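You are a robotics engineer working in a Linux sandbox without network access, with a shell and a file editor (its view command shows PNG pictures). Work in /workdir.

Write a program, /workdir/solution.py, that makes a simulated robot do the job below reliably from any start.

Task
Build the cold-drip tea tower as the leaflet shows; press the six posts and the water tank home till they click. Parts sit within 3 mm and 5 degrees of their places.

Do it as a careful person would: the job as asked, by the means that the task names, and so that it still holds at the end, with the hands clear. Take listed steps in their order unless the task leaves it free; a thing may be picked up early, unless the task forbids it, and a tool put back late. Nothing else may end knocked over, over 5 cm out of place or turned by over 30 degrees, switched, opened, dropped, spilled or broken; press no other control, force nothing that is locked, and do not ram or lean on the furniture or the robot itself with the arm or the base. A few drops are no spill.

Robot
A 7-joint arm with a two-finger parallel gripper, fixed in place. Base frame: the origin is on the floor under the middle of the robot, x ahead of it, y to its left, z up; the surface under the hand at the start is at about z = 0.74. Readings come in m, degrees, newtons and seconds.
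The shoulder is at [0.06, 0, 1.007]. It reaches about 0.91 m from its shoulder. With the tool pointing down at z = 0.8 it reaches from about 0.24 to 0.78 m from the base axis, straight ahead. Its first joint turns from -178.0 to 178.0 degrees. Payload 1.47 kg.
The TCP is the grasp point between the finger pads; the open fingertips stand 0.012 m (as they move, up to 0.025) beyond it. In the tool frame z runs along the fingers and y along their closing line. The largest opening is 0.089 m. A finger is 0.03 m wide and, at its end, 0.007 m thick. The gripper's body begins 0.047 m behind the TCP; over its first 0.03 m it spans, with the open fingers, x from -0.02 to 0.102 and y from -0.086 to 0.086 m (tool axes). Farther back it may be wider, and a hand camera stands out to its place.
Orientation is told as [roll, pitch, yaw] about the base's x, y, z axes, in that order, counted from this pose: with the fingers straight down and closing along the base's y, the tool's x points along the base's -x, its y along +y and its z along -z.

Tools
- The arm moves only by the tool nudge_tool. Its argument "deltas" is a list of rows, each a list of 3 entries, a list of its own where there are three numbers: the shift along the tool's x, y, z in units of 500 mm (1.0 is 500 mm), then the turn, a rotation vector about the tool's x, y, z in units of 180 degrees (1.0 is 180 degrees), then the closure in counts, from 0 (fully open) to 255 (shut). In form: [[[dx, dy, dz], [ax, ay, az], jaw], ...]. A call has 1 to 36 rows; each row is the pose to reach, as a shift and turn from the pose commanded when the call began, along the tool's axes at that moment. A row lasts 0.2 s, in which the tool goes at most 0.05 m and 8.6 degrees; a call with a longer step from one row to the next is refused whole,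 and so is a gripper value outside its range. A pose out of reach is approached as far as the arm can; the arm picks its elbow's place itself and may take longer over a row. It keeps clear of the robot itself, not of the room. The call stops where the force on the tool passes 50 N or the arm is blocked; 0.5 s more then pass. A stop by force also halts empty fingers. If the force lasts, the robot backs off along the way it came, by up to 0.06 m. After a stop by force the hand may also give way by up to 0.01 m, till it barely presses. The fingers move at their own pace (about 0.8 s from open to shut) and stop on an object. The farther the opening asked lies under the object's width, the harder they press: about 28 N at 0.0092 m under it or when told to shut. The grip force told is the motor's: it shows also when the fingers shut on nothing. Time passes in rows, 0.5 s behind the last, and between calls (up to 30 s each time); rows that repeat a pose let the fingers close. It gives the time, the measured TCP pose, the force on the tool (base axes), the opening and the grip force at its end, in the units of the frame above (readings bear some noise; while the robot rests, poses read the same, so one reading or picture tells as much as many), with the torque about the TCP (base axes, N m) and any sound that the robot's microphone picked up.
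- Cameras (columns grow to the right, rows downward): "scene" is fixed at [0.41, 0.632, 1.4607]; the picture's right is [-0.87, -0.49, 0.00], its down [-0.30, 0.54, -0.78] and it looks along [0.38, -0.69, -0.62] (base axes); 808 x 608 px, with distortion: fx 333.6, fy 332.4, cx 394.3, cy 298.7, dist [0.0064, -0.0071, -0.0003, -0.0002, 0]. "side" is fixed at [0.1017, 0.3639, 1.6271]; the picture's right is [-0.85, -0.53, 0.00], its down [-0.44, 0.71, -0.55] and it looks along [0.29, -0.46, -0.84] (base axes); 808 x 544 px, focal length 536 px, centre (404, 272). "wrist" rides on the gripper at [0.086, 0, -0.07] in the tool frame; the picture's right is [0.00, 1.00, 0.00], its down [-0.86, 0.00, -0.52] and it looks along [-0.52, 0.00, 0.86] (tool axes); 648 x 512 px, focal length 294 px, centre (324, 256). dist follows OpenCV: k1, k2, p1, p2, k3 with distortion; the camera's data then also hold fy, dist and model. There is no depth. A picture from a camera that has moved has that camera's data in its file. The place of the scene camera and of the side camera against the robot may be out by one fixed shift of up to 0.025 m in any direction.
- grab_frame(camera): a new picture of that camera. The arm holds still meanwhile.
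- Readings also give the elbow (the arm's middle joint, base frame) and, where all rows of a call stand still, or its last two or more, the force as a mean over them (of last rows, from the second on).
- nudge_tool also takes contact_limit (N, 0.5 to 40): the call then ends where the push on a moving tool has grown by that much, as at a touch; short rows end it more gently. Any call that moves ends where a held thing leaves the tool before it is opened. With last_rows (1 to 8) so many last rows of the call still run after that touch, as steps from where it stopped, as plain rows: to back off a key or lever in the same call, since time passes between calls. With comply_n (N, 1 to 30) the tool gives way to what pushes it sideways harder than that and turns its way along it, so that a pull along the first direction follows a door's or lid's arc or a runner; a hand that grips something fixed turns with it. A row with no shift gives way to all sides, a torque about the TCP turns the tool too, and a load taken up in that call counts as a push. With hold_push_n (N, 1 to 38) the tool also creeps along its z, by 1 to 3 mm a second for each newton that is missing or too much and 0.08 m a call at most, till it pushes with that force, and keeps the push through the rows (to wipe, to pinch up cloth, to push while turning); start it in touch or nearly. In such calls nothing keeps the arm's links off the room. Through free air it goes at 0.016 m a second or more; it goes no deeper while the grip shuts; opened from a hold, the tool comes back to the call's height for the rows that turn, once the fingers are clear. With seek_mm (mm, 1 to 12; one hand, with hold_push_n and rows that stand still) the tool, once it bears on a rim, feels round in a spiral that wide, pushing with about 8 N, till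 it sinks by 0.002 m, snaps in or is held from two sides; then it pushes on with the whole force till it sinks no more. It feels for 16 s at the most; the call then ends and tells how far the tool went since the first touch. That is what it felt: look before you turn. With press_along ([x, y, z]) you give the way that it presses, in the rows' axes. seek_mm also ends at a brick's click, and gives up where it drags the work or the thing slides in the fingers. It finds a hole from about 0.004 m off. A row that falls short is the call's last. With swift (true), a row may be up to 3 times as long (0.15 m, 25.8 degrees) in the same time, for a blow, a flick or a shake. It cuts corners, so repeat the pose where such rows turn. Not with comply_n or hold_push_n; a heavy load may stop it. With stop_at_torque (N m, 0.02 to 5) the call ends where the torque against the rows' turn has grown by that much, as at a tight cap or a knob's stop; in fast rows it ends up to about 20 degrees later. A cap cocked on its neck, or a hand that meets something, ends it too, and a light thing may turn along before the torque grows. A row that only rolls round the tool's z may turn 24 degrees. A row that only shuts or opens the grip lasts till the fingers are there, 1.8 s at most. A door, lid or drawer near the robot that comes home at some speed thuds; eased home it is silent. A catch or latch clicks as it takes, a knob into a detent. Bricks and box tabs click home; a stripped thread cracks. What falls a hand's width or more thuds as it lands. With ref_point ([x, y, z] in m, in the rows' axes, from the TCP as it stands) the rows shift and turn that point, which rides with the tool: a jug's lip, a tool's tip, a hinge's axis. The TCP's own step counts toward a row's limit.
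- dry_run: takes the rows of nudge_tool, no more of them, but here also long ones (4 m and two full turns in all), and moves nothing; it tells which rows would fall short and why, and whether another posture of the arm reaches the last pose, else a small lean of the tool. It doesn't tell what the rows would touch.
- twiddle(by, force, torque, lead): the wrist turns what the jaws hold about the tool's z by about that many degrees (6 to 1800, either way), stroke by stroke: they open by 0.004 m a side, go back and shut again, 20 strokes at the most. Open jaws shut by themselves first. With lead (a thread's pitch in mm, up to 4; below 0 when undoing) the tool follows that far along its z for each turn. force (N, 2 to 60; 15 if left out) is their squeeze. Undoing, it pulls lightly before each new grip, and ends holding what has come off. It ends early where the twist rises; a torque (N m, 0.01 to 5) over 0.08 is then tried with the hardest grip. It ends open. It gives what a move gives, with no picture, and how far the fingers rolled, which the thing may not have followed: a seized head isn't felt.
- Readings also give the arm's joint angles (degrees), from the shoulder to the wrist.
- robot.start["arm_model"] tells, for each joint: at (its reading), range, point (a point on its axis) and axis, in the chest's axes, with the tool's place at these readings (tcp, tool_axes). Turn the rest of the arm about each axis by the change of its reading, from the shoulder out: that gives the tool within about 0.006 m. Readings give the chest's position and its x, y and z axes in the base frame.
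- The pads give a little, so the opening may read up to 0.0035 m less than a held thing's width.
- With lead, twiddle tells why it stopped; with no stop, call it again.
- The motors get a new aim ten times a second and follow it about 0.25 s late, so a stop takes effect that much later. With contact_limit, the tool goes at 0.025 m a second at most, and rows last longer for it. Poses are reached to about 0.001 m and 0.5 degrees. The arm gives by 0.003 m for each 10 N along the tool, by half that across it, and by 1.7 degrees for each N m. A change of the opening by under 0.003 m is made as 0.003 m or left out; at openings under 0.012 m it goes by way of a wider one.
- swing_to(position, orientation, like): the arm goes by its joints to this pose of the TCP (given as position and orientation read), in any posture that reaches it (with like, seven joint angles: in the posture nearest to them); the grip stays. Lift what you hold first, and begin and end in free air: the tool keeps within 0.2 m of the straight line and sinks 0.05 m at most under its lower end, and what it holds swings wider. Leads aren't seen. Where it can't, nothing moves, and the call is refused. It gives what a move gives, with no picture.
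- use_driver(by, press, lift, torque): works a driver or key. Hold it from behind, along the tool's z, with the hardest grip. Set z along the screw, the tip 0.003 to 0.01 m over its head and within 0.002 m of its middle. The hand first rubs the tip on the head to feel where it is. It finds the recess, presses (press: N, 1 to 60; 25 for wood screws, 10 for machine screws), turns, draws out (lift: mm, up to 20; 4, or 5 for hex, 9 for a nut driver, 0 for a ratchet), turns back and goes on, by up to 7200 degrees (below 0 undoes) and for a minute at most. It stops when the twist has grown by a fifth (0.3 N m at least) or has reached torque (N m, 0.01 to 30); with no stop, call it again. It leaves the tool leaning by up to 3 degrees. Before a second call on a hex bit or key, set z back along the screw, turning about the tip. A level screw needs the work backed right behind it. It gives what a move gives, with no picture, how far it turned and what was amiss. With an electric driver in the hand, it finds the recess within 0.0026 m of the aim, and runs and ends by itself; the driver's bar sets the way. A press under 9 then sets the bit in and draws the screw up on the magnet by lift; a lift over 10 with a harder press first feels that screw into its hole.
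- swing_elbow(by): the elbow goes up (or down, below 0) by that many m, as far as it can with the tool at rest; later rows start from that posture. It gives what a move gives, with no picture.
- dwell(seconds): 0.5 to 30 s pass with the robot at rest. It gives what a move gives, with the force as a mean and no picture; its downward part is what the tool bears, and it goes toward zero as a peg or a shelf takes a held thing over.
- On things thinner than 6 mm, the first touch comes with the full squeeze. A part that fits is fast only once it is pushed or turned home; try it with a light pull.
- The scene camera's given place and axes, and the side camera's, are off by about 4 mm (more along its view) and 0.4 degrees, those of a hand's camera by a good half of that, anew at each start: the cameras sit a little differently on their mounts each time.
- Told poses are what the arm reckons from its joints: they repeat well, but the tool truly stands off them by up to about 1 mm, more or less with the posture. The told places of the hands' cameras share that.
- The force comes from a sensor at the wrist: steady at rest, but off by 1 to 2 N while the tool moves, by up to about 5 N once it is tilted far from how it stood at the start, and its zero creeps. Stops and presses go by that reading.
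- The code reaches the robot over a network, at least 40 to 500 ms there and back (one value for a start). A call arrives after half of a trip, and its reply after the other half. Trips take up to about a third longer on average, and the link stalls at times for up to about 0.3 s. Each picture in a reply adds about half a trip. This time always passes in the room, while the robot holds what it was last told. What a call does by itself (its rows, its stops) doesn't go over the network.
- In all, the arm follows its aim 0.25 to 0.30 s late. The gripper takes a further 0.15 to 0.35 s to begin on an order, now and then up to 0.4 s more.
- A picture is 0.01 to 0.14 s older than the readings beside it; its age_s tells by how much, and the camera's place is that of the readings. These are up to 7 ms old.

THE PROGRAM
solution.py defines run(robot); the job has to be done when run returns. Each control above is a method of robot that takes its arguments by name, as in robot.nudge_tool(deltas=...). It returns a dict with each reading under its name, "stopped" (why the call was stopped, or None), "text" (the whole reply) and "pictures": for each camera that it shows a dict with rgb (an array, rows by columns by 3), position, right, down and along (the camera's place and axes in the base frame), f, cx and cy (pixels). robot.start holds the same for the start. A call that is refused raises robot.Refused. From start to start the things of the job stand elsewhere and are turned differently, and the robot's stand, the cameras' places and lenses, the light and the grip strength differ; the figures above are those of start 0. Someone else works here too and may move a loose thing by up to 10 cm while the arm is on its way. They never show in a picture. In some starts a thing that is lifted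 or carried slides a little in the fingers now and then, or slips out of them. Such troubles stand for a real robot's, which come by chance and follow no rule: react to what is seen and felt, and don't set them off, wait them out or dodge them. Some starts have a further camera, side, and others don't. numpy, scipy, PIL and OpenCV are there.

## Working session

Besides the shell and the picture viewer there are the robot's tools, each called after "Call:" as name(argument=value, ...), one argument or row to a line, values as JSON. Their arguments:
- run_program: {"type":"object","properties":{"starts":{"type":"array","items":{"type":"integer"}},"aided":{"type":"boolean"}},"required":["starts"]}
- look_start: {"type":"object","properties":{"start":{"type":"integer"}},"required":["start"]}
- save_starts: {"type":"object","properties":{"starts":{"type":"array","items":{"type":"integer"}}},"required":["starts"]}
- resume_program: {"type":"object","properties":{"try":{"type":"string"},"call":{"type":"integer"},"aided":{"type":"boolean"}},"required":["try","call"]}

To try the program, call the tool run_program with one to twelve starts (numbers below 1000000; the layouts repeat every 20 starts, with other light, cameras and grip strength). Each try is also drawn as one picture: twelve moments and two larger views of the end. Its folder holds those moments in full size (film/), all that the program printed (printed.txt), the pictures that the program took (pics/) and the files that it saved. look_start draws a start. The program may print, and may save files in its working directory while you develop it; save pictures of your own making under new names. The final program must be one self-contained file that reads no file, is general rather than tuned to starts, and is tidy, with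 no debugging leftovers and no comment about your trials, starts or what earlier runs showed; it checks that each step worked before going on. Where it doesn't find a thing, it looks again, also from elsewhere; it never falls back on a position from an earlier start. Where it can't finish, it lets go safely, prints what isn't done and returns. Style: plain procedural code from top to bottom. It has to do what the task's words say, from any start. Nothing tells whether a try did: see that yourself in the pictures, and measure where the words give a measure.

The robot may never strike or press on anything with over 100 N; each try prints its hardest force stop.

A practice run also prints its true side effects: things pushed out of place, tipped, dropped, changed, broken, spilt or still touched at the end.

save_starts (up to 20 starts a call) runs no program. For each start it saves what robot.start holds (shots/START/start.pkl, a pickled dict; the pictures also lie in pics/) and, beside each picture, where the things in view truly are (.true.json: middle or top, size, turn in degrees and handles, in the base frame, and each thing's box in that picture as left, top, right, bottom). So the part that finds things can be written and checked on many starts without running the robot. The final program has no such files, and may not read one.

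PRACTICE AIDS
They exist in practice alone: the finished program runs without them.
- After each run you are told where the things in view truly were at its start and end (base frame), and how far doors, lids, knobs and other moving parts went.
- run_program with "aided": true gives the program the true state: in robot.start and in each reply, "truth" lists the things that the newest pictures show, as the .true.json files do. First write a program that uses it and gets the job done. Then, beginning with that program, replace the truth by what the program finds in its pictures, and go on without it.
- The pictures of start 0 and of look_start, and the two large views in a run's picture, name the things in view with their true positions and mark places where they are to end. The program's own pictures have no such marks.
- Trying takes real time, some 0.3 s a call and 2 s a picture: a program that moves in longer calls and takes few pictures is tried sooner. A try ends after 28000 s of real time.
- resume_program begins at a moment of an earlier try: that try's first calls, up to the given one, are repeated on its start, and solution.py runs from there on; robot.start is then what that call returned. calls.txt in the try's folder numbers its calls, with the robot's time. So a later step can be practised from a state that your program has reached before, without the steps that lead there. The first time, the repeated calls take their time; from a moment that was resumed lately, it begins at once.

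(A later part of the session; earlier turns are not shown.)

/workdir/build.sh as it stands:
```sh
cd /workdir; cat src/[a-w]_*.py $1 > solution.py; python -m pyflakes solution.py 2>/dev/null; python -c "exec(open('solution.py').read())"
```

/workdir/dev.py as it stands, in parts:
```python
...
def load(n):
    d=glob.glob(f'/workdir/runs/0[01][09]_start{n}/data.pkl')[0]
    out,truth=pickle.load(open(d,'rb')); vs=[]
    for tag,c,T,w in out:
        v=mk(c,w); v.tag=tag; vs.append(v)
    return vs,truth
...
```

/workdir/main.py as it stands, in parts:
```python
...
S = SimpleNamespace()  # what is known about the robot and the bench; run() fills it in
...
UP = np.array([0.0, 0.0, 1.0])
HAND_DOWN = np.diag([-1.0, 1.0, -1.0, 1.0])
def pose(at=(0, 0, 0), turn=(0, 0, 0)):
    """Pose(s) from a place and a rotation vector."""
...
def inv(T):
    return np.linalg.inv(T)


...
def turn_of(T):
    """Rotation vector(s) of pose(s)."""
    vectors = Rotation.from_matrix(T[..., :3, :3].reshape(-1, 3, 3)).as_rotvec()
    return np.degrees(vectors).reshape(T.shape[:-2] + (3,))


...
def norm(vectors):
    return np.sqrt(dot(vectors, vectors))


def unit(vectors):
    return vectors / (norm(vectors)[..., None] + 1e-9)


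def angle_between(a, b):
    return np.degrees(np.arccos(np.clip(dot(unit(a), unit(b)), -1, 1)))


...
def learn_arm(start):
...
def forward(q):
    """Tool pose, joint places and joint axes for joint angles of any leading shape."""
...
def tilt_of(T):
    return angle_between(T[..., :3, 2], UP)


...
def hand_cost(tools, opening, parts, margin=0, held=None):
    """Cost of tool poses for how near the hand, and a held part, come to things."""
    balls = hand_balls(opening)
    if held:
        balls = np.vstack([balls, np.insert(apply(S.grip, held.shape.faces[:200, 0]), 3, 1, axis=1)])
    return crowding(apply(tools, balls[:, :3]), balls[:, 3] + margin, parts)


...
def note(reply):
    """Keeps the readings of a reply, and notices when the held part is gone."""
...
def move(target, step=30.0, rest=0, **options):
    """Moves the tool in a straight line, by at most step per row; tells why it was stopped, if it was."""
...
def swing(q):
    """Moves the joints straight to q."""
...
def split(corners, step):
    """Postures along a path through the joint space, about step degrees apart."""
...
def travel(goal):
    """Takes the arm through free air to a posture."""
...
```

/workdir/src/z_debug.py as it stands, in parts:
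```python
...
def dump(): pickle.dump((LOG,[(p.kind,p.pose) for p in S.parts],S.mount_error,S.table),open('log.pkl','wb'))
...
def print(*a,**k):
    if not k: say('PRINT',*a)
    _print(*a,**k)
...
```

```bash
cd /workdir; cat > t4.py <<'E'
from dev import *
o=pickle.load(open('runs/016_start60/sw.pkl','rb'))+pickle.load(open('runs/016_start61/sw.pkl','rb'))
print(len(o),sum(x[2]==0 for x in o))
d=np.array([np.abs(x[3]-x[1]).max() for x in o if x[2]]); print(np.percentile(d,[50,90,99,100]))
for x in o:
    if x[2] and np.abs(x[3]-x[1]).max()>5: print('dev',x[0].round(),x[1].round(),x[3].round())
print(np.sort([abs(x[1][5]) for x in o])[:40].round())
def stats(a,b):
    T=forward(split([a,a+1e-3,b],1))[0][:,:3,3]; u=unit(T[-1]-T[0]); r=T-T[0]
    return 'sink %.0f off %.0f'%(min(T[0,2],T[-1,2])-T[:,2].min(), norm(r-np.clip(r@u,0,norm(r[-1]))[:,None]*u).max())
print(sorted([int(stats(x[0],x[1]).split()[1]) for x in o])[-20:])
for a,b in [([72,8,-3,138,92,-54,-41],[57,8,-1,124,64,9,24]),([70,-1,-2,126,105,-57,-65],[60,1,-1,117,80,-15,-11]),([71,7,-1,120,87,-16,-94],[69,-4,-1,102,44,34,-93]),([33,2,10,91,168,-56,-130],[31,6,7,91,131,-9,-63]),([-15,-16,1,140,-98,-38,73],[-20,-11,1,128,-55,-1,79])]:
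    a=np.array(a,float); b=np.array(b,float); T=forward(b)[0]
    print(stats(a,b),T[:3,2],Rotation.from_matrix((T@HAND_DOWN)[:3,:3]).as_euler('xyz',degrees=True))
E
python t4.py
```

```text
440 1
[  2.1    5.74  13.05 179.9 ]
dev [  4.  -0.  -1. 117.  41.  46.  68.] [ 18.  -2.  -2. 116.  58.  22. 150.] [  9.  -2.   7. 116.  58.  22. 150.]
dev [ -1.  -9.   7. 106. 116.  29. 150.] [-10.  -0.  10.  95. 150.  50. 150.] [ -2.  -0.   3.  95. 150.  50. 150.]
dev [ -0. -15. -10.  96. 142.  25. 150.] [-11.  -7. -14. 101. 150.  48. 141.] [ -6.  -7. -18. 101. 150.  48. 140.]
dev [ -6.  -7. -18. 101. 150.  48. 140.] [  7.  -4. -15.  94. 150.  70. 113.] [  1.  -4. -10.  94. 150.  71. 113.]
dev [ 43.  -8.  17. 145.  77. -70.  38.] [ 50.  -3.  15. 145.  24. -60.  53.] [ 45.  -3.  20. 145.  25. -60.  53.]
dev [ 45.  -3.  20. 145.  25. -60.  53.] [ 50.  -3.  15. 132.  65. -70.  52.] [ 44.  -3.  21. 132.  65. -69.  52.]
dev [ 46.  -2.  18. 117.  76. -70. -36.] [ 45.   5.  15. 121.  27. -70. -91.] [  62.  -18.   -7.  125. -153.   51.   83.]
dev [  48.  -10.   -2.  108.  -88.   13. -109.] [  50.   -9.    1.   99. -116.   55. -111.] [  44.   -9.    6.   99. -116.   54. -110.]
dev [  48.  -18.   15.  101.  -98.  -43. -126.] [  40.  -12.   15.  108.  -71.  -70. -150.] [ -26.  -30.   58.  104.  -52.  -92. -135.]
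dev [  39.    7.    9.  112. -121.   14.  -68.] [  47.    0.    9.  110. -150.   -3.  -65.] [  41.    0.   15.  110. -150.   -3.  -66.]
dev [ 38.  -8.   0. 111. -94. -70. -24.] [  43.   -9.    3.  105. -136.  -31.  -87.] [  37.  -10.    8.  105. -133.  -32.  -90.]
dev [ 18.  -1.   5. 118. -37. -20.  92.] [ 28.  -6.   4. 130.   7. -16. 130.] [ 25.  -6.   6. 130.   1. -16. 135.]
dev [ 12. -19.  -1. 133.  88.  -6.   7.] [  4. -14.  -6. 119.  70. -10. -90.] [  1. -15.  -4. 121.  63. -10. -82.]
dev [ 11. -10.  -6. 134. -36.   4. -78.] [  18.   -3.   -7.  128.  -79.   44. -114.] [  10.   -3.    1.  128.  -79.   43. -115.]
dev [-25. -15.  -5. 144. -84.  70. -69.] [-36.  -7.  -3. 139. -88.  70.   7.] [-29.  -6.  -9. 139. -88.  71.   7.]
dev [-41. -13. -12.  91.  59. -11. 118.] [-47. -10. -10. 100. 115. -41. 150.] [-41. -10. -14. 100. 114. -42. 151.]
dev [-32.  -6. -12. 143.  56. -66. 150.] [-45.  -1. -15. 145. 105. -70. 150.] [-39.  -1. -21. 145. 105. -70. 150.]
dev [-39.  -1. -21. 145. 105. -70. 150.] [-44.  -2. -15. 132. 122. -70. 150.] [-38.  -2. -21. 132. 122. -70. 151.]
dev [-38.  -2. -21. 132. 122. -70. 151.] [-45.  -5. -15. 140. 122. -70. 150.] [-39.  -5. -21. 140. 121. -70. 151.]
dev [-22. -20. -16. 112.  50. -70. 150.] [-15. -20. -15. 123.   2. -70. 148.] [-133.   40.  134.  123.    0.  -71.  106.]
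dev [-50. -17.   8. 116.  34.  27.  67.] [-50. -20.   5. 108. -16. -15. 150.] [-46. -20.   6. 108.   2. -14. 132.]
dev [-46. -20.   6. 108.   2. -14. 132.] [-47. -20.   1. 113.   4. -45. 142.] [-40. -20.  -3. 112.   6. -45. 138.]
dev [-23.  -4. -20. 110.  44.  39. -23.] [-15.  -1. -15.  95.  20.  11.  77.] [-20.  -1. -10.  95.  21.  11.  76.]
dev [-26.  -8. -11.  94.  49.  20. 150.] [-29.   1. -13.  80.  72.  70.  88.] [-24.   1. -19.  80.  72.  70.  88.]
dev [-21.   1. -18.  89.  35.  40.  40.] [-35.   1. -14.  97.  38.  70.  23.] [-26.   2. -22.  97.  38.  70.  23.]
dev [-26.   2. -22.  97.  38.  70.  23.] [-35.  11. -15.  84.  89.  29. -34.] [-30.  12. -20.  84.  90.  30. -34.]
dev [-30.  12. -20.  84.  90.  30. -34.] [ -19.   15.  -15.   83.   34.  -10. -122.] [ -20.   15.  -14.   84.   27.  -11. -116.]
dev [-21.  15. -11.  96.  85.  52. 150.] [-32.   9. -15.  95.  79.  37. 126.] [-28.   9. -20.  95.  79.  38. 127.]
dev [  9.  -6.   0.  85.  92.  57. 125.] [-4. -3.  2. 94. 54. 70. 98.] [ 2. -3. -5. 94. 54. 69. 98.]
dev [  40.   12.    3.  118. -101.   70.   -7.] [  40.    4.   -2.  119. -119.   24.   79.] [  33.    4.    6.  120. -120.   24.   79.]
dev [  33.    4.    6.  120. -120.   24.   79.] [  41.   -5.    2.  128. -150.   67.  -14.] [  34.   -5.    9.  128. -150.   67.  -14.]
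dev [  39.    6.   18.  118. -134.   23. -118.] [  28.    3.   15.  117. -133.   70. -150.] [  34.    4.   10.  116. -133.   70. -150.]
dev [  34.    4.   10.  116. -133.   70. -150.] [  47.   -6.   10.  128. -150.   70. -150.] [  40.   -6.   17.  128. -150.   70. -150.]
dev [  40.   -2.   13.  118. -150.   48.  -51.] [  49.   -3.   12.  126. -150.    8.  -49.] [  43.   -3.   18.  126. -151.    8.  -48.]
dev [  43.   -3.   18.  126. -151.    8.  -48.] [  50.   -9.   15.  118. -150.   44. -140.] [  44.  -10.   21.  118. -150.   44. -139.]
dev [  0. -11.  10. 123. -64.  -1.  28.] [  15.   -3.   13.  129. -110.   19.  -15.] [   6.   -3.   22.  129. -110.   19.  -14.]
dev [  46.  -12.   19.  134. -126.   69.  -96.] [  50.   -4.   15.  121. -150.   70. -150.] [  42.   -5.   23.  121. -150.   70. -150.]
dev [ 29. -11.  15.  89.  27. -50. -80.] [ 26.  -5.  13.  85.  -9.  -8. -37.] [ 21.  -5.  19.  85.  -2.  -8. -44.]
dev [ 21.  -5.  19.  85.  -2.  -8. -44.] [ 11.  -4.  15.  88. -61. -60. -55.] [ 20.  -4.   6.  89. -61. -60. -56.]
dev [ 23.  -1.  12.  99. -43. -14. -16.] [ 29.  -1.   7.  98. -86. -56. -81.] [ 23.  -1.  14.  98. -86. -56. -80.]
dev [ 23.  -1.  14.  98. -86. -56. -80.] [  29.    5.   13.   97.  -35.   -5. -117.] [  21.    5.   22.   97.  -39.   -4. -114.]
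dev [  21.    5.   22.   97.  -39.   -4. -114.] [  11.    6.   15.  106.  -22.   11. -150.] [   2.    6.   24.  105.  -24.   11. -148.]
dev [   2.    6.   24.  105.  -24.   11. -148.] [  16.   -2.   15.   98.   27.   10. -150.] [   2.   -3.   29.   98.   29.   10. -152.]
dev [ 29.  -6.   7. 110.  35.   5. -42.] [ 30. -16.  12. 111.  12. -34. -90.] [ 25. -17.  16. 111.  10. -33. -86.]
dev [  16.  -20.   12.   92.   78.   30. -147.] [ 26. -20.  11.  80.  31. -18. -69.] [ 29. -20.  11.  79.  36. -18. -77.]
dev [ 40.   5.   3. 111. -67.  70.  38.] [ 50.   6.   3. 109. -50.  70.  52.] [ 45.   6.   9. 109. -51.  70.  53.]
dev [ 41.   5.   7. 114. -36.  36. 106.] [ 48.   7.   4. 108. -21.  22. 119.] [ 43.   7.  10. 108. -23.  22. 120.]
dev [ 44.  -1.  14. 101.  -6. -22. 151.] [ 50.   0.  10.  97. -26. -58. 150.] [ 45.   0.  16.  98. -26. -58. 150.]
dev [ 45.   0.  16.  98. -26. -58. 150.] [ 46.  -8.  15. 100. -69. -70.  51.] [ 41.  -8.  20. 100. -69. -71.  52.]
dev [ 10. -11.   7.  87.   7.  54.  62.] [ 14.  -2.   3.  98.  -6.  19. 135.] [  3.  -3.  14.  98.  -4.  19. 133.]
dev [  3.  -3.  14.  98.  -4.  19. 133.] [ 10.   4.   9. 112. -50.  32. 106.] [  4.   4.  15. 112. -50.  32. 106.]
dev [ 11.   4.  10. 116. -38. -17.  76.] [  4.  -5.  11. 124. -52. -70.  38.] [  9.  -5.   6. 124. -52. -70.  37.]
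dev [  6.  15.  10. 118. -10. -59.  98.] [  9.   6.   9. 120. -67. -60.   6.] [ 14.   6.   3. 120. -67. -61.   6.]
dev [  15.   -1.   -2.  135.   76.  -38. -148.] [  29.   -2.   -4.  122.   43.  -70. -125.] [  20.   -2.    6.  122.   44.  -70. -125.]
dev [ -37.   -7.  -16.  114.   84.  -63. -150.] [ -49.    2.  -15.  112.  137.  -70. -150.] [ -41.    2.  -23.  112.  138.  -69. -150.]
dev [ -41.    2.  -23.  112.  138.  -69. -150.] [ -27.   12.  -15.  102.  147.  -17. -150.] [ -31.   12.   -8.  103.  138.  -18. -142.]
dev [-37.  -6. -10.  80. 150.  64.  28.] [-47.  -6. -13.  92. 150.  70.  67.] [-41.  -6. -19.  92. 149.  70.  67.]
dev [-41. -13. -16.  89. 106.  70. 115.] [-50.  -5. -15.  80. 114.  70. 117.] [-43.  -6. -21.  80. 113.  69. 116.]
dev [ -16.  -10.  -13.  111.  140.  -48. -150.] [ -29.   -1.  -15.   97.  150.  -68. -150.] [ -22.   -1.  -22.   97.  150.  -68. -150.]
dev [ -22.   -1.  -22.   97.  150.  -68. -150.] [ -34.    3.  -15.   87.  109.  -70. -150.] [ -25.    3.  -25.   86.  110.  -70. -150.]
dev [ -12.    4.  -15.   84.   63.  -61. -150.] [ -25.   -2.  -12.   81.   81.  -50. -111.] [ -17.   -2.  -20.   81.   81.  -50. -111.]
[0. 0. 0. 1. 1. 1. 1. 2. 2. 3. 3. 3. 3. 3. 3. 3. 3. 3. 3. 4. 4. 5. 5. 5. 5. 6. 6. 6. 7. 7. 7. 7. 8. 8. 8. 8. 8. 8. 8. 9.]
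[4, 5, 6, 6, 8, 9, 9, 9, 10, 11, 13, 14, 16, 17, 18, 24, 26, 26, 26, 27]
sink 4 off 27 [ 0.27  0.65 -0.71] [-44.44  -4.07 153.27]
sink 0 off 14 [ 0.67  0.62 -0.41] [-62.71  25.51 145.26]
sink 0 off 42 [-0.07  0.86 -0.51] [ 46.84  41.39 -26.84]
sink 0 off 28 [ 0.83  0.5  -0.22] [-76.1   21.85 126.43]
sink 0 off 33 [ 0.85 -0.28 -0.45] [-39.52  54.76 116.52]
```

```bash
cd /workdir; cat >> t4.py <<'E'
print([ (x[0].round(),x[1].round(),stats(x[0],x[1])) for x in o if x[2]==0])
E
python t4.py | tail -1; grep -n "#" runs/015_start70/log.txt | sed -n '14,22p' | cut -c1-120; sed -n '612,628p' runs/015_start70/calls.txt; cat runs/014_start49/log.txt | cut -c1-200 | tail -40; tail -30 runs/014_start49/solution.py
```

```text
[(array([  31.,  -12.,   10.,  115.,  -89.,  -61., -149.]), array([  32.,   -8.,   13.,  126.,  -56.,  -67., -150.]), 'sink 0 off 12')]
218:1607    #874 nudge_tool stop: stopped in row 4: the force on the tool changed by as much as was asked; the commanded
239:1686    #920 nudge_tool stop: stopped in row 5: the force on the tool changed by as much as was asked; the commanded
260:1765    #966 nudge_tool stop: stopped in row 4: the force on the tool changed by as much as was asked; the commanded
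287:2000    #1113 nudge_tool stop: stopped in row 4: the force on the tool changed by as much as was asked; the commande
310:2069    #1157 nudge_tool stop: stopped in row 4: the force on the tool changed by as much as was asked; the commande
327:2142    #1205 nudge_tool stop: stopped in row 5: the force on the tool changed by as much as was asked; the commande
612 1164.0 s grab_frame
613 1166.5 s nudge_tool
614 1168.6 s nudge_tool
615 1170.5 s nudge_tool
616 1171.7 s nudge_tool
617 1172.8 s nudge_tool
618 1174.2 s nudge_tool
619 1175.2 s nudge_tool
620 1177.1 s nudge_tool
621 1178.8 s nudge_tool
622 1180.4 s nudge_tool
623 1182.5 s swing_to
624 1185.5 s swing_to
625 1188.8 s swing_to
626 1191.5 s swing_to
627 1193.0 s swing_to
628 1194.4 s dwell
moment: [-0.13, 0.27, -0.34]
opening: 0.0573
finger_force: 27.6
joint angles: [-18.1, -8.1, -3.0, 122.6, -33.3, 16.9, 81.6]
elbow: [0.0689, -0.0059, 1.3039]
chest position: [0.0, 0.0, 1.0069]
ches
1027 ok 0.5 [-24.  -4.  -1. 114.  -1.  44.  87.] [-17.  -4.  -7. 114.  -2.  44.  87.] clock: 1304.6
position: [0.564, -0.2353, 1.0731]
orientation: [-25.9, 2.4, 68.6]
force: [0.1, 0.6, -0.3]
moment: [-0.05, 0.07, -0.09]
opening: 0.0573
finger_force: 27.4
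joint angles: [-17.3, -4.2, -7.3, 113.7, -1.8, 44.5, 87.1]
elbow: [0.0871, -0.015, 1.303]
chest position: [-0.0001, 0.0, 1.0069]
ch
1029 ok 0.7 [-25.  -1.  -2. 108.  21.  64.  90.] [-18.  -1. -10. 107.  21.  64.  90.] clock: 1306.0
position: [0.5518, -0.1779, 1.0618]
orientation: [-8.6, -20.7, 56.2]
force: [0.7, 0.8, -0.6]
moment: [-0.1, 0.12, -0.03]
opening: 0.0573
finger_force: 27.9
joint angles: [-17.8, -1.0, -9.6, 107.3, 21.4, 63.9, 90.1]
elbow: [0.1019, -0.023, 1.301]
chest position: [0.0, 0.0, 1.0069]
chest
1031 ok 1 [-29.  -0.   1. 105.  31.  72.  92.] [-18.  -0. -10. 105.  31.  72.  92.] clock: 1307.1
position: [0.5526, -0.1437, 1.0742]
orientation: [-0.2, -30.1, 50.7]
force: [1.8, 0.8, -0.9]
moment: [-0.1, 0.26, 0.07]
opening: 0.0573
finger_force: 27.4
joint angles: [-18.2, -0.1, -10.3, 105.1, 31.2, 71.5, 91.6]
elbow: [0.105, -0.0249, 1.3]
chest position: [0.0001, 0.0, 1.0069]
ches
def print(*a,**k):
    if not k: say('PRINT',*a)
    _print(*a,**k)
def run(robot):
    global OUT,take_stock,STEPS
    OUT=open('log.txt','w'); S.last=robot.start
    if robot.start['clock']>1:
        d=pickle.load(open(open('/workdir/resume.txt').read().strip(),'rb')); stock=take_stock
        def take_stock():
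            global take_stock
            take_stock=stock
            for k,T,pl in d.pop('parts'): S.parts.append(make_part(k,T)); S.parts[-1].place=pl
            S.__dict__.update(d); S.clutter=np.float32(S.clutter)
        STEPS=STEPS[sum(p[2] is not None for p in d['parts'])-1:]
    try: _run(Spy(robot))
    except Exception: say(traceback.format_exc()); raise
    finally: dump()
    _print('real time %.0f'%(time.time()-T0))

_t=travel
def travel(goal):
    try: _t(goal)
    except Trouble:
        say('goal',goal.round())
        q0=S.q.copy()
        for share in (.1,.2,.3,.5,.7,1):
            q=S.q+share*(goal-S.q)
            try: swing(q); say('ok',share,q.round(),S.q.round(),S.last['text'][:300])
            except S.robot.Refused: pass
        raise SystemExit
```

```bash
cd /workdir; for r in 77 63 65; do grep -n "== carafe\|#" runs/015_start$r/log.txt | head -2 | cut -c1-100; done; sed -n '118,150p' runs/015_start63/calls.txt | tr '\n' ';'
```

```text
7: 321 == carafe (call 106)
17: 393    #150 nudge_tool stop: stopped in row 4: the force on the tool changed by as much as was a
14: 430 == carafe (call 155)
24: 494    #193 nudge_tool stop: stopped in row 4: the force on the tool changed by as much as was a
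9: 347 == carafe (call 118)
19: 408    #159 nudge_tool stop: stopped in row 2: the force on the tool changed by as much as was a
118 247.0 s grab_frame;119 250.3 s swing_to;120 251.6 s dwell;121 252.0 s grab_frame;122 265.8 s swing_to;123 268.0 s swing_to;124 269.3 s dwell;125 269.7 s grab_frame;126 272.8 s swing_to;127 274.2 s dwell;128 274.8 s grab_frame;129 285.5 s swing_to;130 287.4 s swing_to;131 288.8 s dwell;132 289.1 s grab_frame;133 291.4 s swing_to;134 293.2 s swing_to;135 295.3 s swing_to;136 296.7 s swing_to;137 298.1 s dwell;138 298.4 s grab_frame;139 301.9 s swing_to;140 304.3 s swing_to;141 306.3 s swing_to;142 307.6 s dwell;143 307.9 s grab_frame;144 309.5 s swing_to;145 311.4 s swing_to;146 313.4 s swing_to;147 314.7 s dwell;148 315.1 s grab_frame;149 325.9 s swing_to;150 328.4 s swing_to;
```

```bash
cd /workdir; sed -n '106,140p' runs/015_start77/calls.txt | tr '\n' ';'; cat > src/x_swing.py <<'E'


import pickle
def run(robot):
    S.robot, S.held, S.parts, S.clutter, S.clicked = robot, None, [], None, False
    S.mount_error, S.table = np.eye(4), 740.0
    learn_arm(pickle.load(open('/workdir/shots/0/start.pkl','rb'))); note(robot.start); S.jaw=143
    rng=np.random.default_rng(1); out=[]
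    move(pose(150*UP)@S.tool)
    travel(np.array([20,-5,0,110,0,50,0.]))
    lo=np.array([-20,-20,-15,80,-150,-60,-150]); hi=np.array([70,15,15,145,150,60,150])
    while len(out)<300:
        q=S.q+rng.uniform(-1,1,7)*(15,10,5,15,60,60,100)
        q=np.clip(q,lo,hi)
        ps=split([S.q,q],3); T=forward(ps)[0]
        if T[:,2,3].min()<1030 or norm(T[:,:2,3]).max()>720 or hand_cost(T,54,[],20).max()>50: continue
        q0=S.q
        try: swing(q); ok=1
        except robot.Refused: ok=0
        except Trouble: ok=2
        out.append((q0,q,ok,S.q,S.opening))
        pickle.dump(out,open('sw.pkl','wb'))
E
sh build.sh src/x_swing.py
```

```text
106 246.3 s grab_frame;107 251.4 s swing_to;108 252.8 s dwell;109 253.4 s grab_frame;110 256.8 s swing_to;111 259.9 s swing_to;112 261.4 s dwell;113 261.8 s grab_frame;114 266.9 s nudge_tool;115 269.9 s swing_to;116 271.4 s swing_to;117 273.0 s dwell;118 273.5 s grab_frame;119 276.2 s nudge_tool;120 278.3 s nudge_tool;121 280.4 s nudge_tool;122 281.6 s nudge_tool;123 282.9 s nudge_tool;124 284.1 s nudge_tool;125 285.3 s nudge_tool;126 287.3 s nudge_tool;127 289.1 s nudge_tool;128 290.7 s nudge_tool;129 292.2 s swing_to;130 294.1 s swing_to;131 295.9 s swing_to;132 297.7 s swing_to;133 299.0 s swing_to;134 300.5 s dwell;135 300.9 s grab_frame;136 303.5 s nudge_tool;137 304.8 s nudge_tool;138 306.0 s nudge_tool;139 307.3 s nudge_tool;140 308.6 s nudge_tool;
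```

Call:
resume_program(
  try="runs/015_start77",
  call=128,
  aided=true,
)

```text
start 77: the program ran to its end; ended at 987 s after 304 calls; force stops 0; side effects: drip post3 on the floor; picture: runs/017_start77/film.png
truly, at the start (base frame, m): tower foot middle [0.461, 0.28, 0.751], turned 134.0 degrees; small carafe middle [0.29, 0.667, 0.779], turned -176.0 degrees; large oak shelf middle [0.437, 0.601, 0.747], turned 32.0 degrees; amber brewing glass middle [0.612, 0.545, 0.775], turned -158.0 degrees; steel infuser middle [0.746, 0.064, 0.763], turned -13.0 degrees; drip dish middle [0.65, 0.029, 0.748], turned -91.0 degrees; small oak shelf middle [0.647, 0.223, 0.747], turned -49.0 degrees; drip nozzle middle [0.537, 0.44, 0.761], turned 100.0 degrees; tank lid middle [0.542, 0.101, 0.753], turned 72.0 degrees; thick post middle [0.299, 0.521, 0.808], turned -44.0 degrees; thick post middle [0.337, 0.485, 0.808], turned -44.0 degrees; thick post middle [0.374, 0.449, 0.808], turned -44.0 degrees; thin post middle [0.26, 0.48, 0.8], turned -44.0 degrees; thin post middle [0.298, 0.445, 0.8], turned -44.0 degrees; thin post middle [0.336, 0.409, 0.8], turned -44.0 degrees; water tank middle [0.714, 0.152, 0.77], turned 39.0 degrees
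truly, at the end (base frame, m): tower foot middle [0.461, 0.28, 0.751], turned 134.0 degrees; small carafe middle [0.507, 0.433, 0.766], turned -155.0 degrees; large oak shelf middle [0.437, 0.601, 0.747], turned 32.0 degrees; amber brewing glass middle [0.612, 0.545, 0.775], turned -158.0 degrees; steel infuser middle [0.746, 0.064, 0.763], turned -13.0 degrees; drip dish middle [0.65, 0.029, 0.748], turned -91.0 degrees; small oak shelf middle [0.647, 0.223, 0.747], turned -49.0 degrees; drip nozzle middle [0.557, 0.465, 0.753], turned 153.0 degrees; tank lid middle [0.542, 0.101, 0.753], turned 72.0 degrees; thick post middle [0.299, 0.521, 0.808], turned -44.0 degrees; thick post middle [0.336, 0.485, 0.808], turned -44.0 degrees; thick post middle [0.374, 0.449, 0.808], turned -44.0 degrees; thin post middle [0.26, 0.481, 0.8], turned -44.0 degrees; thin post middle [0.276, 0.495, 0.765], turned 22.0 degrees; thin post middle [0.033, 0.312, 0.008], turned 97.0 degrees; water tank middle [0.714, 0.152, 0.77], turned 39.0 degrees
```

```bash
cd /workdir; cat > t5.py <<'E'
from dev import *
o=pickle.load(open('runs/017_start77/sw.pkl','rb'))
print(len(o),sum(x[2]==0 for x in o),[ (i,x[2]) for i,x in enumerate(o) if x[2]!=1], np.array([x[4] for x in o]).round()[:300:5])
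for i,x in enumerate(o):
    if x[2]!=1 or (np.abs(x[3]-x[1]).max()>25): print(i,x[2],x[0].round(),x[1].round(),x[3].round(),x[4])
E
python t5.py
```

```text
300 16 [(7, 0), (12, 0), (19, 0), (23, 0), (40, 0), (55, 0), (58, 0), (64, 0), (67, 0), (68, 0), (69, 0), (75, 0), (86, 0), (88, 0), (91, 0), (113, 0), (117, 2)] [52. 52. 52. 52. 52. 52. 52. 52. 52. 52. 52. 51. 51. 52. 52. 52. 52. 52. 52. 51. 52. 52. 48. 48. 39. 39. 39. 39. 39. 39. 39. 39. 39. 39. 39. 39. 39. 39. 39. 39. 39. 39.
 39. 39. 39. 39. 39. 39. 39. 39. 39. 39. 39. 39. 39. 39. 39. 39. 39. 39.]
7 0 [ 39.  -8.   9. 117. -41. -42.   5.] [ 46.  -1.   7. 109. -24.  -6.  97.] [ 39.  -8.   9. 117. -41. -42.   5.] 52.1
12 0 [ 30. -13.  12. 102. -86. -60.  48.] [ 27.  -8.  13. 100. -42. -44. 110.] [ 30. -13.  12. 102. -86. -60.  48.] 51.7
19 0 [  6.  -5.   6.  99. -98.   7.  21.] [  14.   -5.    3.  113. -110.  -18.   91.] [  6.  -5.   6.  99. -98.   7.  21.] 51.7
23 0 [ -6.  -2.  -9. 104. -90.  32.  58.] [ -3.   4.  -8. 100. -59. -25.  48.] [ -6.  -2.  -9. 104. -90.  32.  58.] 51.7
40 0 [ -13.   -3.   11.  100. -152.   -5.  -76.] [  -8.   -9.    9.  101. -150.  -51.   17.] [ -13.   -3.   11.  100. -152.   -5.  -76.] 51.7
55 0 [ -17.    2.    1.  104. -110.   20.   -1.] [ -20.   -2.   -1.  112. -127.  -29.  -27.] [ -17.    2.    1.  104. -110.   20.   -1.] 51.1
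58 0 [ -19.    4.   -1.  114. -125.   -9.   25.] [  -9.   -0.   -0.  109. -150.  -48.  -61.] [ -19.    4.   -1.  114. -125.   -9.   25.] 51.1
64 0 [ 10.  -8.  -3. 122.  16. -60. 150.] [  5.  -4.  -6. 118.   2. -60.  57.] [ 10.  -8.  -3. 122.  16. -60. 150.] 51.7
67 0 [ 10.   2.   2. 124.  45.  -8. 152.] [ 10.  -7.  -2. 124.  88. -16.  52.] [ 10.   2.   2. 124.  45.  -8. 152.] 51.7
68 0 [ 10.   2.   2. 124.  45.  -8. 152.] [  6.  -3.  -2. 122.  82. -40. 150.] [ 10.   2.   2. 124.  45.  -8. 152.] 51.7
69 0 [ 10.   2.   2. 124.  45.  -8. 152.] [ 16.  -4.   3. 133.  97. -48. 150.] [ 10.   2.   2. 124.  45.  -8. 152.] 51.7
75 0 [ 44. -20.  -3. 145. -68. -31.  33.] [ 37. -20.  -7. 132. -23.  13.  25.] [ 44. -20.  -3. 145. -68. -31.  33.] 51.7
86 0 [ 63. -10.  13. 138. -30. -32. 120.] [ 49. -18.  15. 141. -64.  -8.  46.] [ 63. -10.  13. 138. -30. -32. 120.] 51.7
88 0 [ 68.  -8.   8. 138.   0.  -0. 147.] [ 70.  -2.  13. 136. -56. -38. 104.] [ 68.  -8.   8. 138.   0.  -0. 147.] 51.7
91 0 [ 63. -18.  13. 142. -62.  -7. 147.] [ 56. -20.  12. 127. -69. -60.  96.] [ 63. -18.  13. 142. -62.  -7. 147.] 51.7
113 0 [ 32. -20.  -4.  91. 117.  19. 101.] [ 38. -16.   0.  83. 129. -28.  34.] [ 32. -20.  -4.  91. 117.  19. 101.] 48.5
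117 2 [ 43. -20.  -3.  85. 113.   5. 151.] [ 56. -20.  -4.  83. 150.  25. 132.] [ 43. -20.  -2.  85. 116.   7. 149.] 38.800000000000004
156 1 [ -8.  -8.   1.  98.  79. -57.  -4.] [ -7.  -1.  -3. 103.  37. -60.  67.] [ -40.  -21.   15.  107. -142.   38. -108.] 38.800000000000004
228 1 [  25.  -20.    9.   80.  -17.   42. -133.] [  30.  -14.    5.   92.   22.  -13. -124.] [  29.  -12.   12.   82.   66.  -12. -169.] 38.800000000000004
237 1 [   5.  -14.   14.  106.  -78.  -60. -150.] [  19.  -12.   12.  116.  -24.  -54. -150.] [ -63.  -40.   57.  110.  -22.  -69. -101.] 38.800000000000004
```

```bash
cd /workdir; grep "plan carafe" runs/015_start77/log.txt; cat > t5.py <<'E'
from dev import *
o=pickle.load(open('runs/017_start77/sw.pkl','rb'))[:116]
L=pickle.load(open('runs/015_start77/log.pkl','rb'))
grip=[e[4][1] for e in L[0] if e[4]][0]; print(grip[:3,2])
rows=[]
for i,x in enumerate(o):
    T=forward(np.linspace(x[0],x[1],40))[0]; g=T[:,2,:3]
    tl=tilt_of(T@grip); a=angle_between(g,g[0]); b=angle_between(g,g[-1]); tt=180-tilt_of(T)
    rows.append((x[2],tl[0],tl[-1],tl.max()-max(tl[0],tl[-1]),min(tl[0],tl[-1])-tl.min(),a[-1],a.max()-a[-1],(a+b).max()-a[-1],tt[0],tt[-1],tt.max()-max(tt[0],tt[-1])))
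rows=np.array(rows); np.set_printoptions(precision=0,linewidth=200)
print(rows[rows[:,0]==0]); print()
ok=rows[rows[:,0]==1]; print(ok.max(0)); print(ok[np.argsort(-ok[:,7])[:15]])
E
python t5.py
```

```text
 335 plan carafe cost 0.8 tilt 0 open 75 [71. 62.  0. 50.  0. 67.  8.] 
[-0.  0. -1.]
[[  0. 103.  78.   0.   0. 112.   0.   0. 103.  78.   0.]
 [  0.  92. 119.   0.   0.  98.   0.   0.  92. 119.   0.]
 [  0.  87.  66.   0.   0.  66.   0.   0.  87.  66.   0.]
 [  0.  80.  90.   0.   4.  30.   0.   4.  80.  90.   0.]
 [  0.  78.  45.   0.   0.  94.   0.   4.  78.  45.   0.]
 [  0.  81.  55.   0.   0.  35.   0.   1.  81.  55.   0.]
 [  0.  58.  35.   0.   0.  63.   0.   5.  58.  35.   0.]
 [  0. 124. 126.   0.   0.  83.   0.   4. 124. 126.   0.]
 [  0.  60.  65.   0.   0.  53.   0.   1.  60.  65.   0.]
 [  0.  60.  73.   0.   0.  24.   0.   1.  60.  73.   0.]
 [  0.  60.  61.   5.   0.  16.   0.   4.  60.  61.   5.]
 [  0.  72.  56.   0.   0.  25.   0.   1.  72.  56.   0.]
 [  0.  80.  59.   0.   0. 104.   0.   2.  80.  59.   0.]
 [  0.  49.  73.   0.   0.  72.   0.   3.  49.  73.   0.]
 [  0.  59.  95.   0.   0.  63.   0.   1.  59.  95.   0.]
 [  0. 117.  94.   0.   0.  48.   0.   0. 117.  94.   0.]]

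[  1. 146. 146.   1.   6. 135.   0.   4. 146. 146.   1.]
[[  1.  48.  61.   0.   3.  20.   0.   4.  48.  61.   0.]
 [  1. 131.  80.   0.   0. 114.   0.   4. 131.  80.   0.]
 [  1. 117. 146.   0.   0.  51.   0.   3. 117. 146.   0.]
 [  1.  61. 113.   0.   0.  68.   0.   3.  61. 113.   0.]
 [  1.  50.  54.   0.   2.   7.   0.   3.  50.  54.   0.]
 [  1.  84.  75.   0.   6.  51.   0.   3.  84.  75.   0.]
 [  1.  86.  53.   0.   0.  81.   0.   2.  86.  53.   0.]
 [  1.  54.  48.   0.   0.  67.   0.   2.  54.  48.   0.]
 [  1.  78.  90.   1.   0.  36.   0.   2.  78.  90.   1.]
 [  1.  69.  65.   0.   0.  89.   0.   2.  69.  65.   0.]
 [  1.  87. 114.   0.   0.  53.   0.   1.  87. 114.   0.]
 [  1.  25.  37.   0.   0.  34.   0.   1.  25.  37.   0.]
 [  1.  42.  72.   0.   0.  45.   0.   1.  42.  72.   0.]
 [  1.  85. 115.   0.   0.  71.   0.   1.  85. 115.   0.]
 [  1. 101. 104.   1.   0.   6.   0.   1. 101. 104.   1.]]
```

```bash
cd /workdir; cat > t5.py <<'E'
from dev import *
o=pickle.load(open('runs/017_start77/sw.pkl','rb'))[:116]
o+=[(np.array(a,float),np.array(b,float),0) for a,b in [([72,8,-3,138,92,-54,-41],[57,8,-1,124,64,9,24]),([70,-1,-2,126,105,-57,-65],[60,1,-1,117,80,-15,-11]),([71,7,-1,120,87,-16,-94],[69,-4,-1,102,44,34,-93]),([33,2,10,91,168,-56,-130],[31,6,7,91,131,-9,-63]),([-15,-16,1,140,-98,-38,73],[-20,-11,1,128,-55,-1,79])]]
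rows=[]
for i,x in enumerate(o):
    T=forward(np.linspace(x[0],x[1],40))[0]; g=T[:,2,:3]
    sl=T[0]@pose(turn=np.linspace(0,1,40)[:,None]*turn_of(inv(T[0])@T[-1]))
    d=norm(turn_of(inv(sl)@T)); dg=angle_between(sl[:,2,:3],g)
    dmin=np.min(angle_between(sl[:,None,2,:3],g[None]),0).max()
    n=unit(np.cross(g[0],g[-1])); gc=np.degrees(np.arcsin(np.abs(g@n))).max()
    z=T[:,:3,2]; dz=angle_between(sl[:,:3,2],z).max()
    rows.append((x[2],d.max(),dg.max(),dmin,gc,dz,norm(turn_of(inv(T[0])@T[-1]))))
rows=np.array(rows); np.set_printoptions(precision=1,linewidth=200)
print(rows[rows[:,0]==0]); print()
ok=rows[rows[:,0]==1]; print(np.sort(ok,0)[-10:])
E
python t5.py
```

```text
[[  0.    5.8   3.9   3.9   1.9   5.8 112.6]
 [  0.    5.4   3.3   3.3   4.8   5.3  97.9]
 [  0.    5.8   4.9   4.7   2.8   5.7  67. ]
 [  0.    4.9   4.7   4.4   8.1   4.9  62.4]
 [  0.    9.5   7.4   7.2  15.    9.5  99.1]
 [  0.    1.5   1.3   0.6   4.5   1.2  61.9]
 [  0.    5.6   5.2   4.2  13.3   5.6 123.4]
 [  0.    1.2   1.    1.   14.7   1.2 104.5]
 [  0.    3.5   3.5   3.5   5.3   3.5  55.3]
 [  0.    2.4   2.2   1.3   3.8   2.3  56.5]
 [  0.    5.1   5.    3.7   5.3   4.5  55.8]
 [  0.    6.    4.6   0.8   2.7   5.7  59.2]
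 [  0.    4.1   3.6   3.6  12.1   4.1 108. ]
 [  0.    4.2   4.    3.5  10.8   3.5 106.5]
 [  0.    5.2   3.9   1.7   7.    4.9  82.6]
 [  0.    7.2   5.8   4.3   0.3   7.2  63.1]
 [  0.   10.3  10.2   9.7  10.    9.9  73.6]
 [  0.    6.    6.    5.5   3.9   5.7  55.9]
 [  0.    7.1   6.4   5.8   7.8   6.9  58.6]
 [  0.   10.    4.4   4.4   6.6   9.8  56.4]
 [  0.    3.3   3.1   2.5   5.4   2.8  64.4]]

[[  1.    7.8   6.    5.1   6.2   7.5  92. ]
 [  1.    7.8   6.5   5.1   6.5   7.8  93.2]
 [  1.    7.9   6.7   5.3   6.5   7.9 102.1]
 [  1.    8.7   6.8   5.8   8.7   8.5 106.7]
 [  1.    9.4   7.4   6.    9.    9.  107.2]
 [  1.    9.5   8.5   6.5   9.5   9.4 107.2]
 [  1.   10.7   8.6   7.4  10.5   9.8 108.1]
 [  1.   10.8   9.5   7.8  10.7  10.4 118. ]
 [  1.   11.1  10.1   9.4  10.8  10.7 119.4]
 [  1.   14.3  14.3  14.3  17.7  14.1 136.2]]
```

```bash
cd /workdir; cat > t5.py <<'E'
from dev import *
o=pickle.load(open('runs/017_start77/sw.pkl','rb'))[:116]
o+=[(np.array(a,float),np.array(b,float),0) for a,b in [([72,8,-3,138,92,-54,-41],[57,8,-1,124,64,9,24]),([70,-1,-2,126,105,-57,-65],[60,1,-1,117,80,-15,-11]),([71,7,-1,120,87,-16,-94],[69,-4,-1,102,44,34,-93]),([33,2,10,91,168,-56,-130],[31,6,7,91,131,-9,-63]),([-15,-16,1,140,-98,-38,73],[-20,-11,1,128,-55,-1,79])]]
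rows=[]
for i,x in enumerate(o):
    T=forward(np.linspace(x[0],x[1],40))[0]
    R=T@inv(T[0]); w=turn_of(R)
    # up vector of the start, carried
    up=R[:,:3,2]; lean=angle_between(up,UP)
    e=np.array([Rotation.from_matrix((t@HAND_DOWN)[:3,:3]).as_euler('xyz',degrees=True) for t in T[[0,-1]]])
    rows.append((x[2],norm(w[-1]),angle_between(T[0,:3,2],T[-1,:3,2]),angle_between(T[0,:3,0],T[-1,:3,0]),angle_between(T[0,:3,1],T[-1,:3,1]),lean[-1],norm(w[-1,:2]),abs(w[-1,2]),norm((T[-1]-T[0])[:3,3]),T[0,2,3],T[-1,2,3],*np.abs(x[1]-x[0])[3:]))
rows=np.array(rows); np.set_printoptions(precision=0,linewidth=200)
print(rows[rows[:,0]==0]); print()
ok=rows[(rows[:,0]==1)&(rows[:,1]>54)]; print(ok[np.argsort(ok[:,2])])
E
python t5.py
```

```text
[[   0.  113.   32.  106.  110.  112.  112.   13.  150. 1376. 1289.    9.   17.   37.   93.]
 [   0.   98.   39.   93.   90.   98.   98.    5.  209. 1392. 1530.    2.   44.   16.   62.]
 [   0.   67.   35.   55.   67.   66.   66.   11.  237. 1333. 1154.   14.   12.   25.   69.]
 [   0.   62.   58.   36.   53.   30.   31.   54.  278. 1256. 1329.    4.   31.   57.   11.]
 [   0.   99.   43.   94.   89.   94.   95.   28.  219. 1215. 1149.    1.    2.   45.   93.]
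 [   0.   62.   47.   62.   39.   35.   36.   50.  207. 1208. 1089.    7.   17.   50.   26.]
 [   0.  123.   38.  122.  110.   63.   74.   99.  209. 1046. 1036.    4.   25.   39.   86.]
 [   0.  104.    6.  104.  104.   83.   88.   57.   23. 1432. 1445.    4.   14.    0.   93.]
 [   0.   55.   14.   53.   55.   53.   53.   14.  135. 1089. 1124.    1.   43.    8.   99.]
 [   0.   57.   41.   46.   49.   24.   25.   51.  261. 1089. 1164.    2.   37.   32.    2.]
 [   0.   56.   38.   42.   53.   16.   17.   53.  210. 1089. 1058.   10.   52.   41.    2.]
 [   0.   59.   42.   45.   55.   25.   26.   53.  273. 1136. 1162.   13.   45.   44.    8.]
 [   0.  108.   29.  101.  108.  104.  105.   25.  155. 1179. 1075.    3.   34.   24.   74.]
 [   0.  106.   42.  105.   93.   72.   78.   72.  250. 1036. 1109.    3.   56.   38.   42.]
 [   0.   83.   54.   60.   80.   63.   66.   50.  281. 1075. 1320.   15.    7.   53.   51.]
 [   0.   63.   36.   53.   60.   48.   49.   39.  110. 1569. 1470.    8.   12.   47.   68.]
 [   0.   74.   54.   68.   53.   74.   74.    1.  205.  977.  959.   14.   28.   63.   65.]
 [   0.   56.   39.   42.   53.   54.   55.   12.  186. 1075. 1125.    9.   25.   42.   54.]
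 [   0.   59.   37.   49.   54.   18.   19.   56.  282. 1023. 1244.   18.   43.   50.    1.]
 [   0.   56.   44.   42.   49.   53.   54.   17.  226. 1112. 1225.    0.   37.   47.   67.]
 [   0.   64.   43.   47.   63.   22.   23.   60.  274. 1068. 1148.   12.   43.   37.    6.]]

[[   1.   74.    2.   74.   74.   65.   66.   32.   99. 1479. 1569.   11.   15.    8.   91.]
 [   1.   58.    5.   58.   58.   53.   54.   23.   76. 1239. 1294.    7.    5.    3.   60.]
 [   1.   68.    5.   68.   68.   57.   58.   35.   95. 1045. 1129.    6.   21.   13.   50.]
 [   1.   71.    8.   70.   70.   70.   70.    4.   94. 1256. 1347.    8.    7.   13.   58.]
 [   1.   67.   10.   66.   67.   52.   53.   40.   76. 1220. 1227.   10.    1.   15.   61.]
 [   1.   64.   11.   63.   64.   53.   54.   34.   53. 1228. 1216.    1.    5.   15.   56.]
 [   1.   69.   12.   69.   68.   34.   35.   59.   78. 1098. 1085.    8.    5.   20.   58.]
 [   1.   55.   13.   55.   53.   54.   54.   13.  119. 1294. 1324.    9.    0.   13.   60.]
 [   1.   88.   18.   85.   87.   84.   85.   21.  126. 1324. 1199.    6.    7.    9.   83.]
 [   1.  107.   19.  106.  105.   89.   93.   53.  123. 1180. 1104.    1.    7.   22.   97.]
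 [   1.   74.   20.   74.   71.   74.   74.    0.  130. 1268. 1158.    6.   21.    0.   61.]
 [   1.  108.   22.  107.  105.  106.  107.   18.  237. 1292. 1122.    8.    4.    8.   93.]
 [   1.   69.   23.   69.   65.   44.   46.   52.  166. 1296. 1220.    9.   17.    0.   65.]
 [   1.   75.   23.   75.   70.   55.   56.   49.  169. 1364. 1303.    7.   18.    0.   75.]
 [   1.   75.   23.   70.   75.   67.   68.   32.   89. 1126. 1108.    0.    1.   30.   70.]
 [   1.  102.   26.  102.   96.   39.   44.   92.  155. 1049. 1123.    6.    2.    9.   94.]
 [   1.   70.   26.   65.   68.   62.   63.   29.  108. 1423. 1490.    1.   36.   19.   92.]
 [   1.   83.   28.   77.   82.   79.   80.   22.   87. 1348. 1292.    3.   25.   34.   50.]
 [   1.   93.   28.   90.   89.   72.   75.   55.  215. 1291. 1383.    6.   18.    0.   92.]
 [   1.   77.   28.   75.   73.   68.   69.   34.  209. 1244. 1209.    0.   15.   10.   80.]
 [   1.   55.   30.   52.   47.   54.   54.    8.  110. 1136. 1246.    0.   31.   29.   72.]
 [   1.   74.   31.   65.   74.   47.   49.   55.  140. 1190. 1190.   10.    1.   39.   63.]
 [   1.  107.   33.  107.   98.  104.  105.   21.  169. 1208. 1149.    0.   38.   10.   83.]
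 [   1.   67.   33.   64.   60.   55.   56.   37.  174. 1179. 1034.    0.   27.   31.   30.]
 [   1.   90.   34.   81.   90.   88.   88.   19.  250. 1392. 1159.   15.   31.    0.   85.]
 [   1.   61.   34.   59.   51.   27.   28.   55.  234. 1073. 1074.   11.   42.   36.    2.]
 [   1.   63.   36.   61.   52.   58.   59.   22.  244. 1255. 1432.    3.    0.   28.   46.]
 [   1.   65.   38.   53.   63.   64.   64.   11.  241. 1301. 1078.   13.   32.   12.   45.]
 [   1.   92.   40.   80.   91.   51.   55.   74.  159. 1569. 1622.    2.   33.   41.   49.]
 [   1.   73.   41.   61.   69.   71.   72.   14.   98. 1439. 1480.    7.   55.   32.   14.]
 [   1.   61.   45.   60.   40.   51.   51.   33.  219. 1274. 1423.   14.   54.   32.   12.]
 [   1.   81.   46.   70.   75.   68.   70.   42.  306. 1158. 1178.    6.   47.   28.   32.]
 [   1.   83.   47.   75.   73.   83.   83.    9.  316. 1467. 1201.    5.   31.   32.   58.]
 [   1.   67.   50.   62.   47.   50.   52.   43.  289. 1273. 1267.   11.   57.   39.    0.]
 [   1.  107.   51.   92.  100.   81.   86.   63.  259. 1343. 1159.    2.   33.   33.   75.]
 [   1.   75.   51.   66.   61.   74.   74.   11.  319. 1122. 1363.    4.   46.    1.   48.]
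 [   1.   77.   51.   63.   68.   69.   70.   32.  292. 1090. 1291.   14.   59.    1.   86.]
 [   1.   54.   52.   52.   21.   39.   40.   37.  236. 1303. 1139.    3.   19.   50.    0.]
 [   1.   64.   52.   47.   55.   50.   51.   38.  333. 1208. 1334.   11.    1.   34.   41.]
 [   1.  118.   52.   95.  118.  114.  116.   24.  228. 1441. 1255.    6.   60.   29.   70.]
 [   1.   75.   52.   73.   53.   53.   55.   51.  314. 1333. 1410.    3.   32.   41.   22.]
 [   1.  119.   53.  101.  114.  119.  119.    3.  301. 1409. 1255.    4.   58.   28.   66.]
 [   1.   78.   53.   66.   66.   20.   21.   75.  298. 1107. 1246.    9.   36.   37.   84.]
 [   1.  136.   58.  134.  106.  135.  136.   13.  353. 1233. 1289.    7.   56.   25.   91.]
 [   1.   82.   61.   79.   52.   79.   80.   18.  339. 1381. 1098.    6.   56.    0.   42.]
 [   1.   74.   61.   74.   37.   68.   68.   28.  276. 1093. 1343.   14.   44.   55.    8.]
 [   1.   62.   62.   61.   12.   42.   43.   44.  321. 1247. 1377.    1.   27.   59.   29.]
 [   1.   80.   67.   80.   38.   80.   80.    5.  374. 1445. 1089.   11.   51.   52.    0.]]
```

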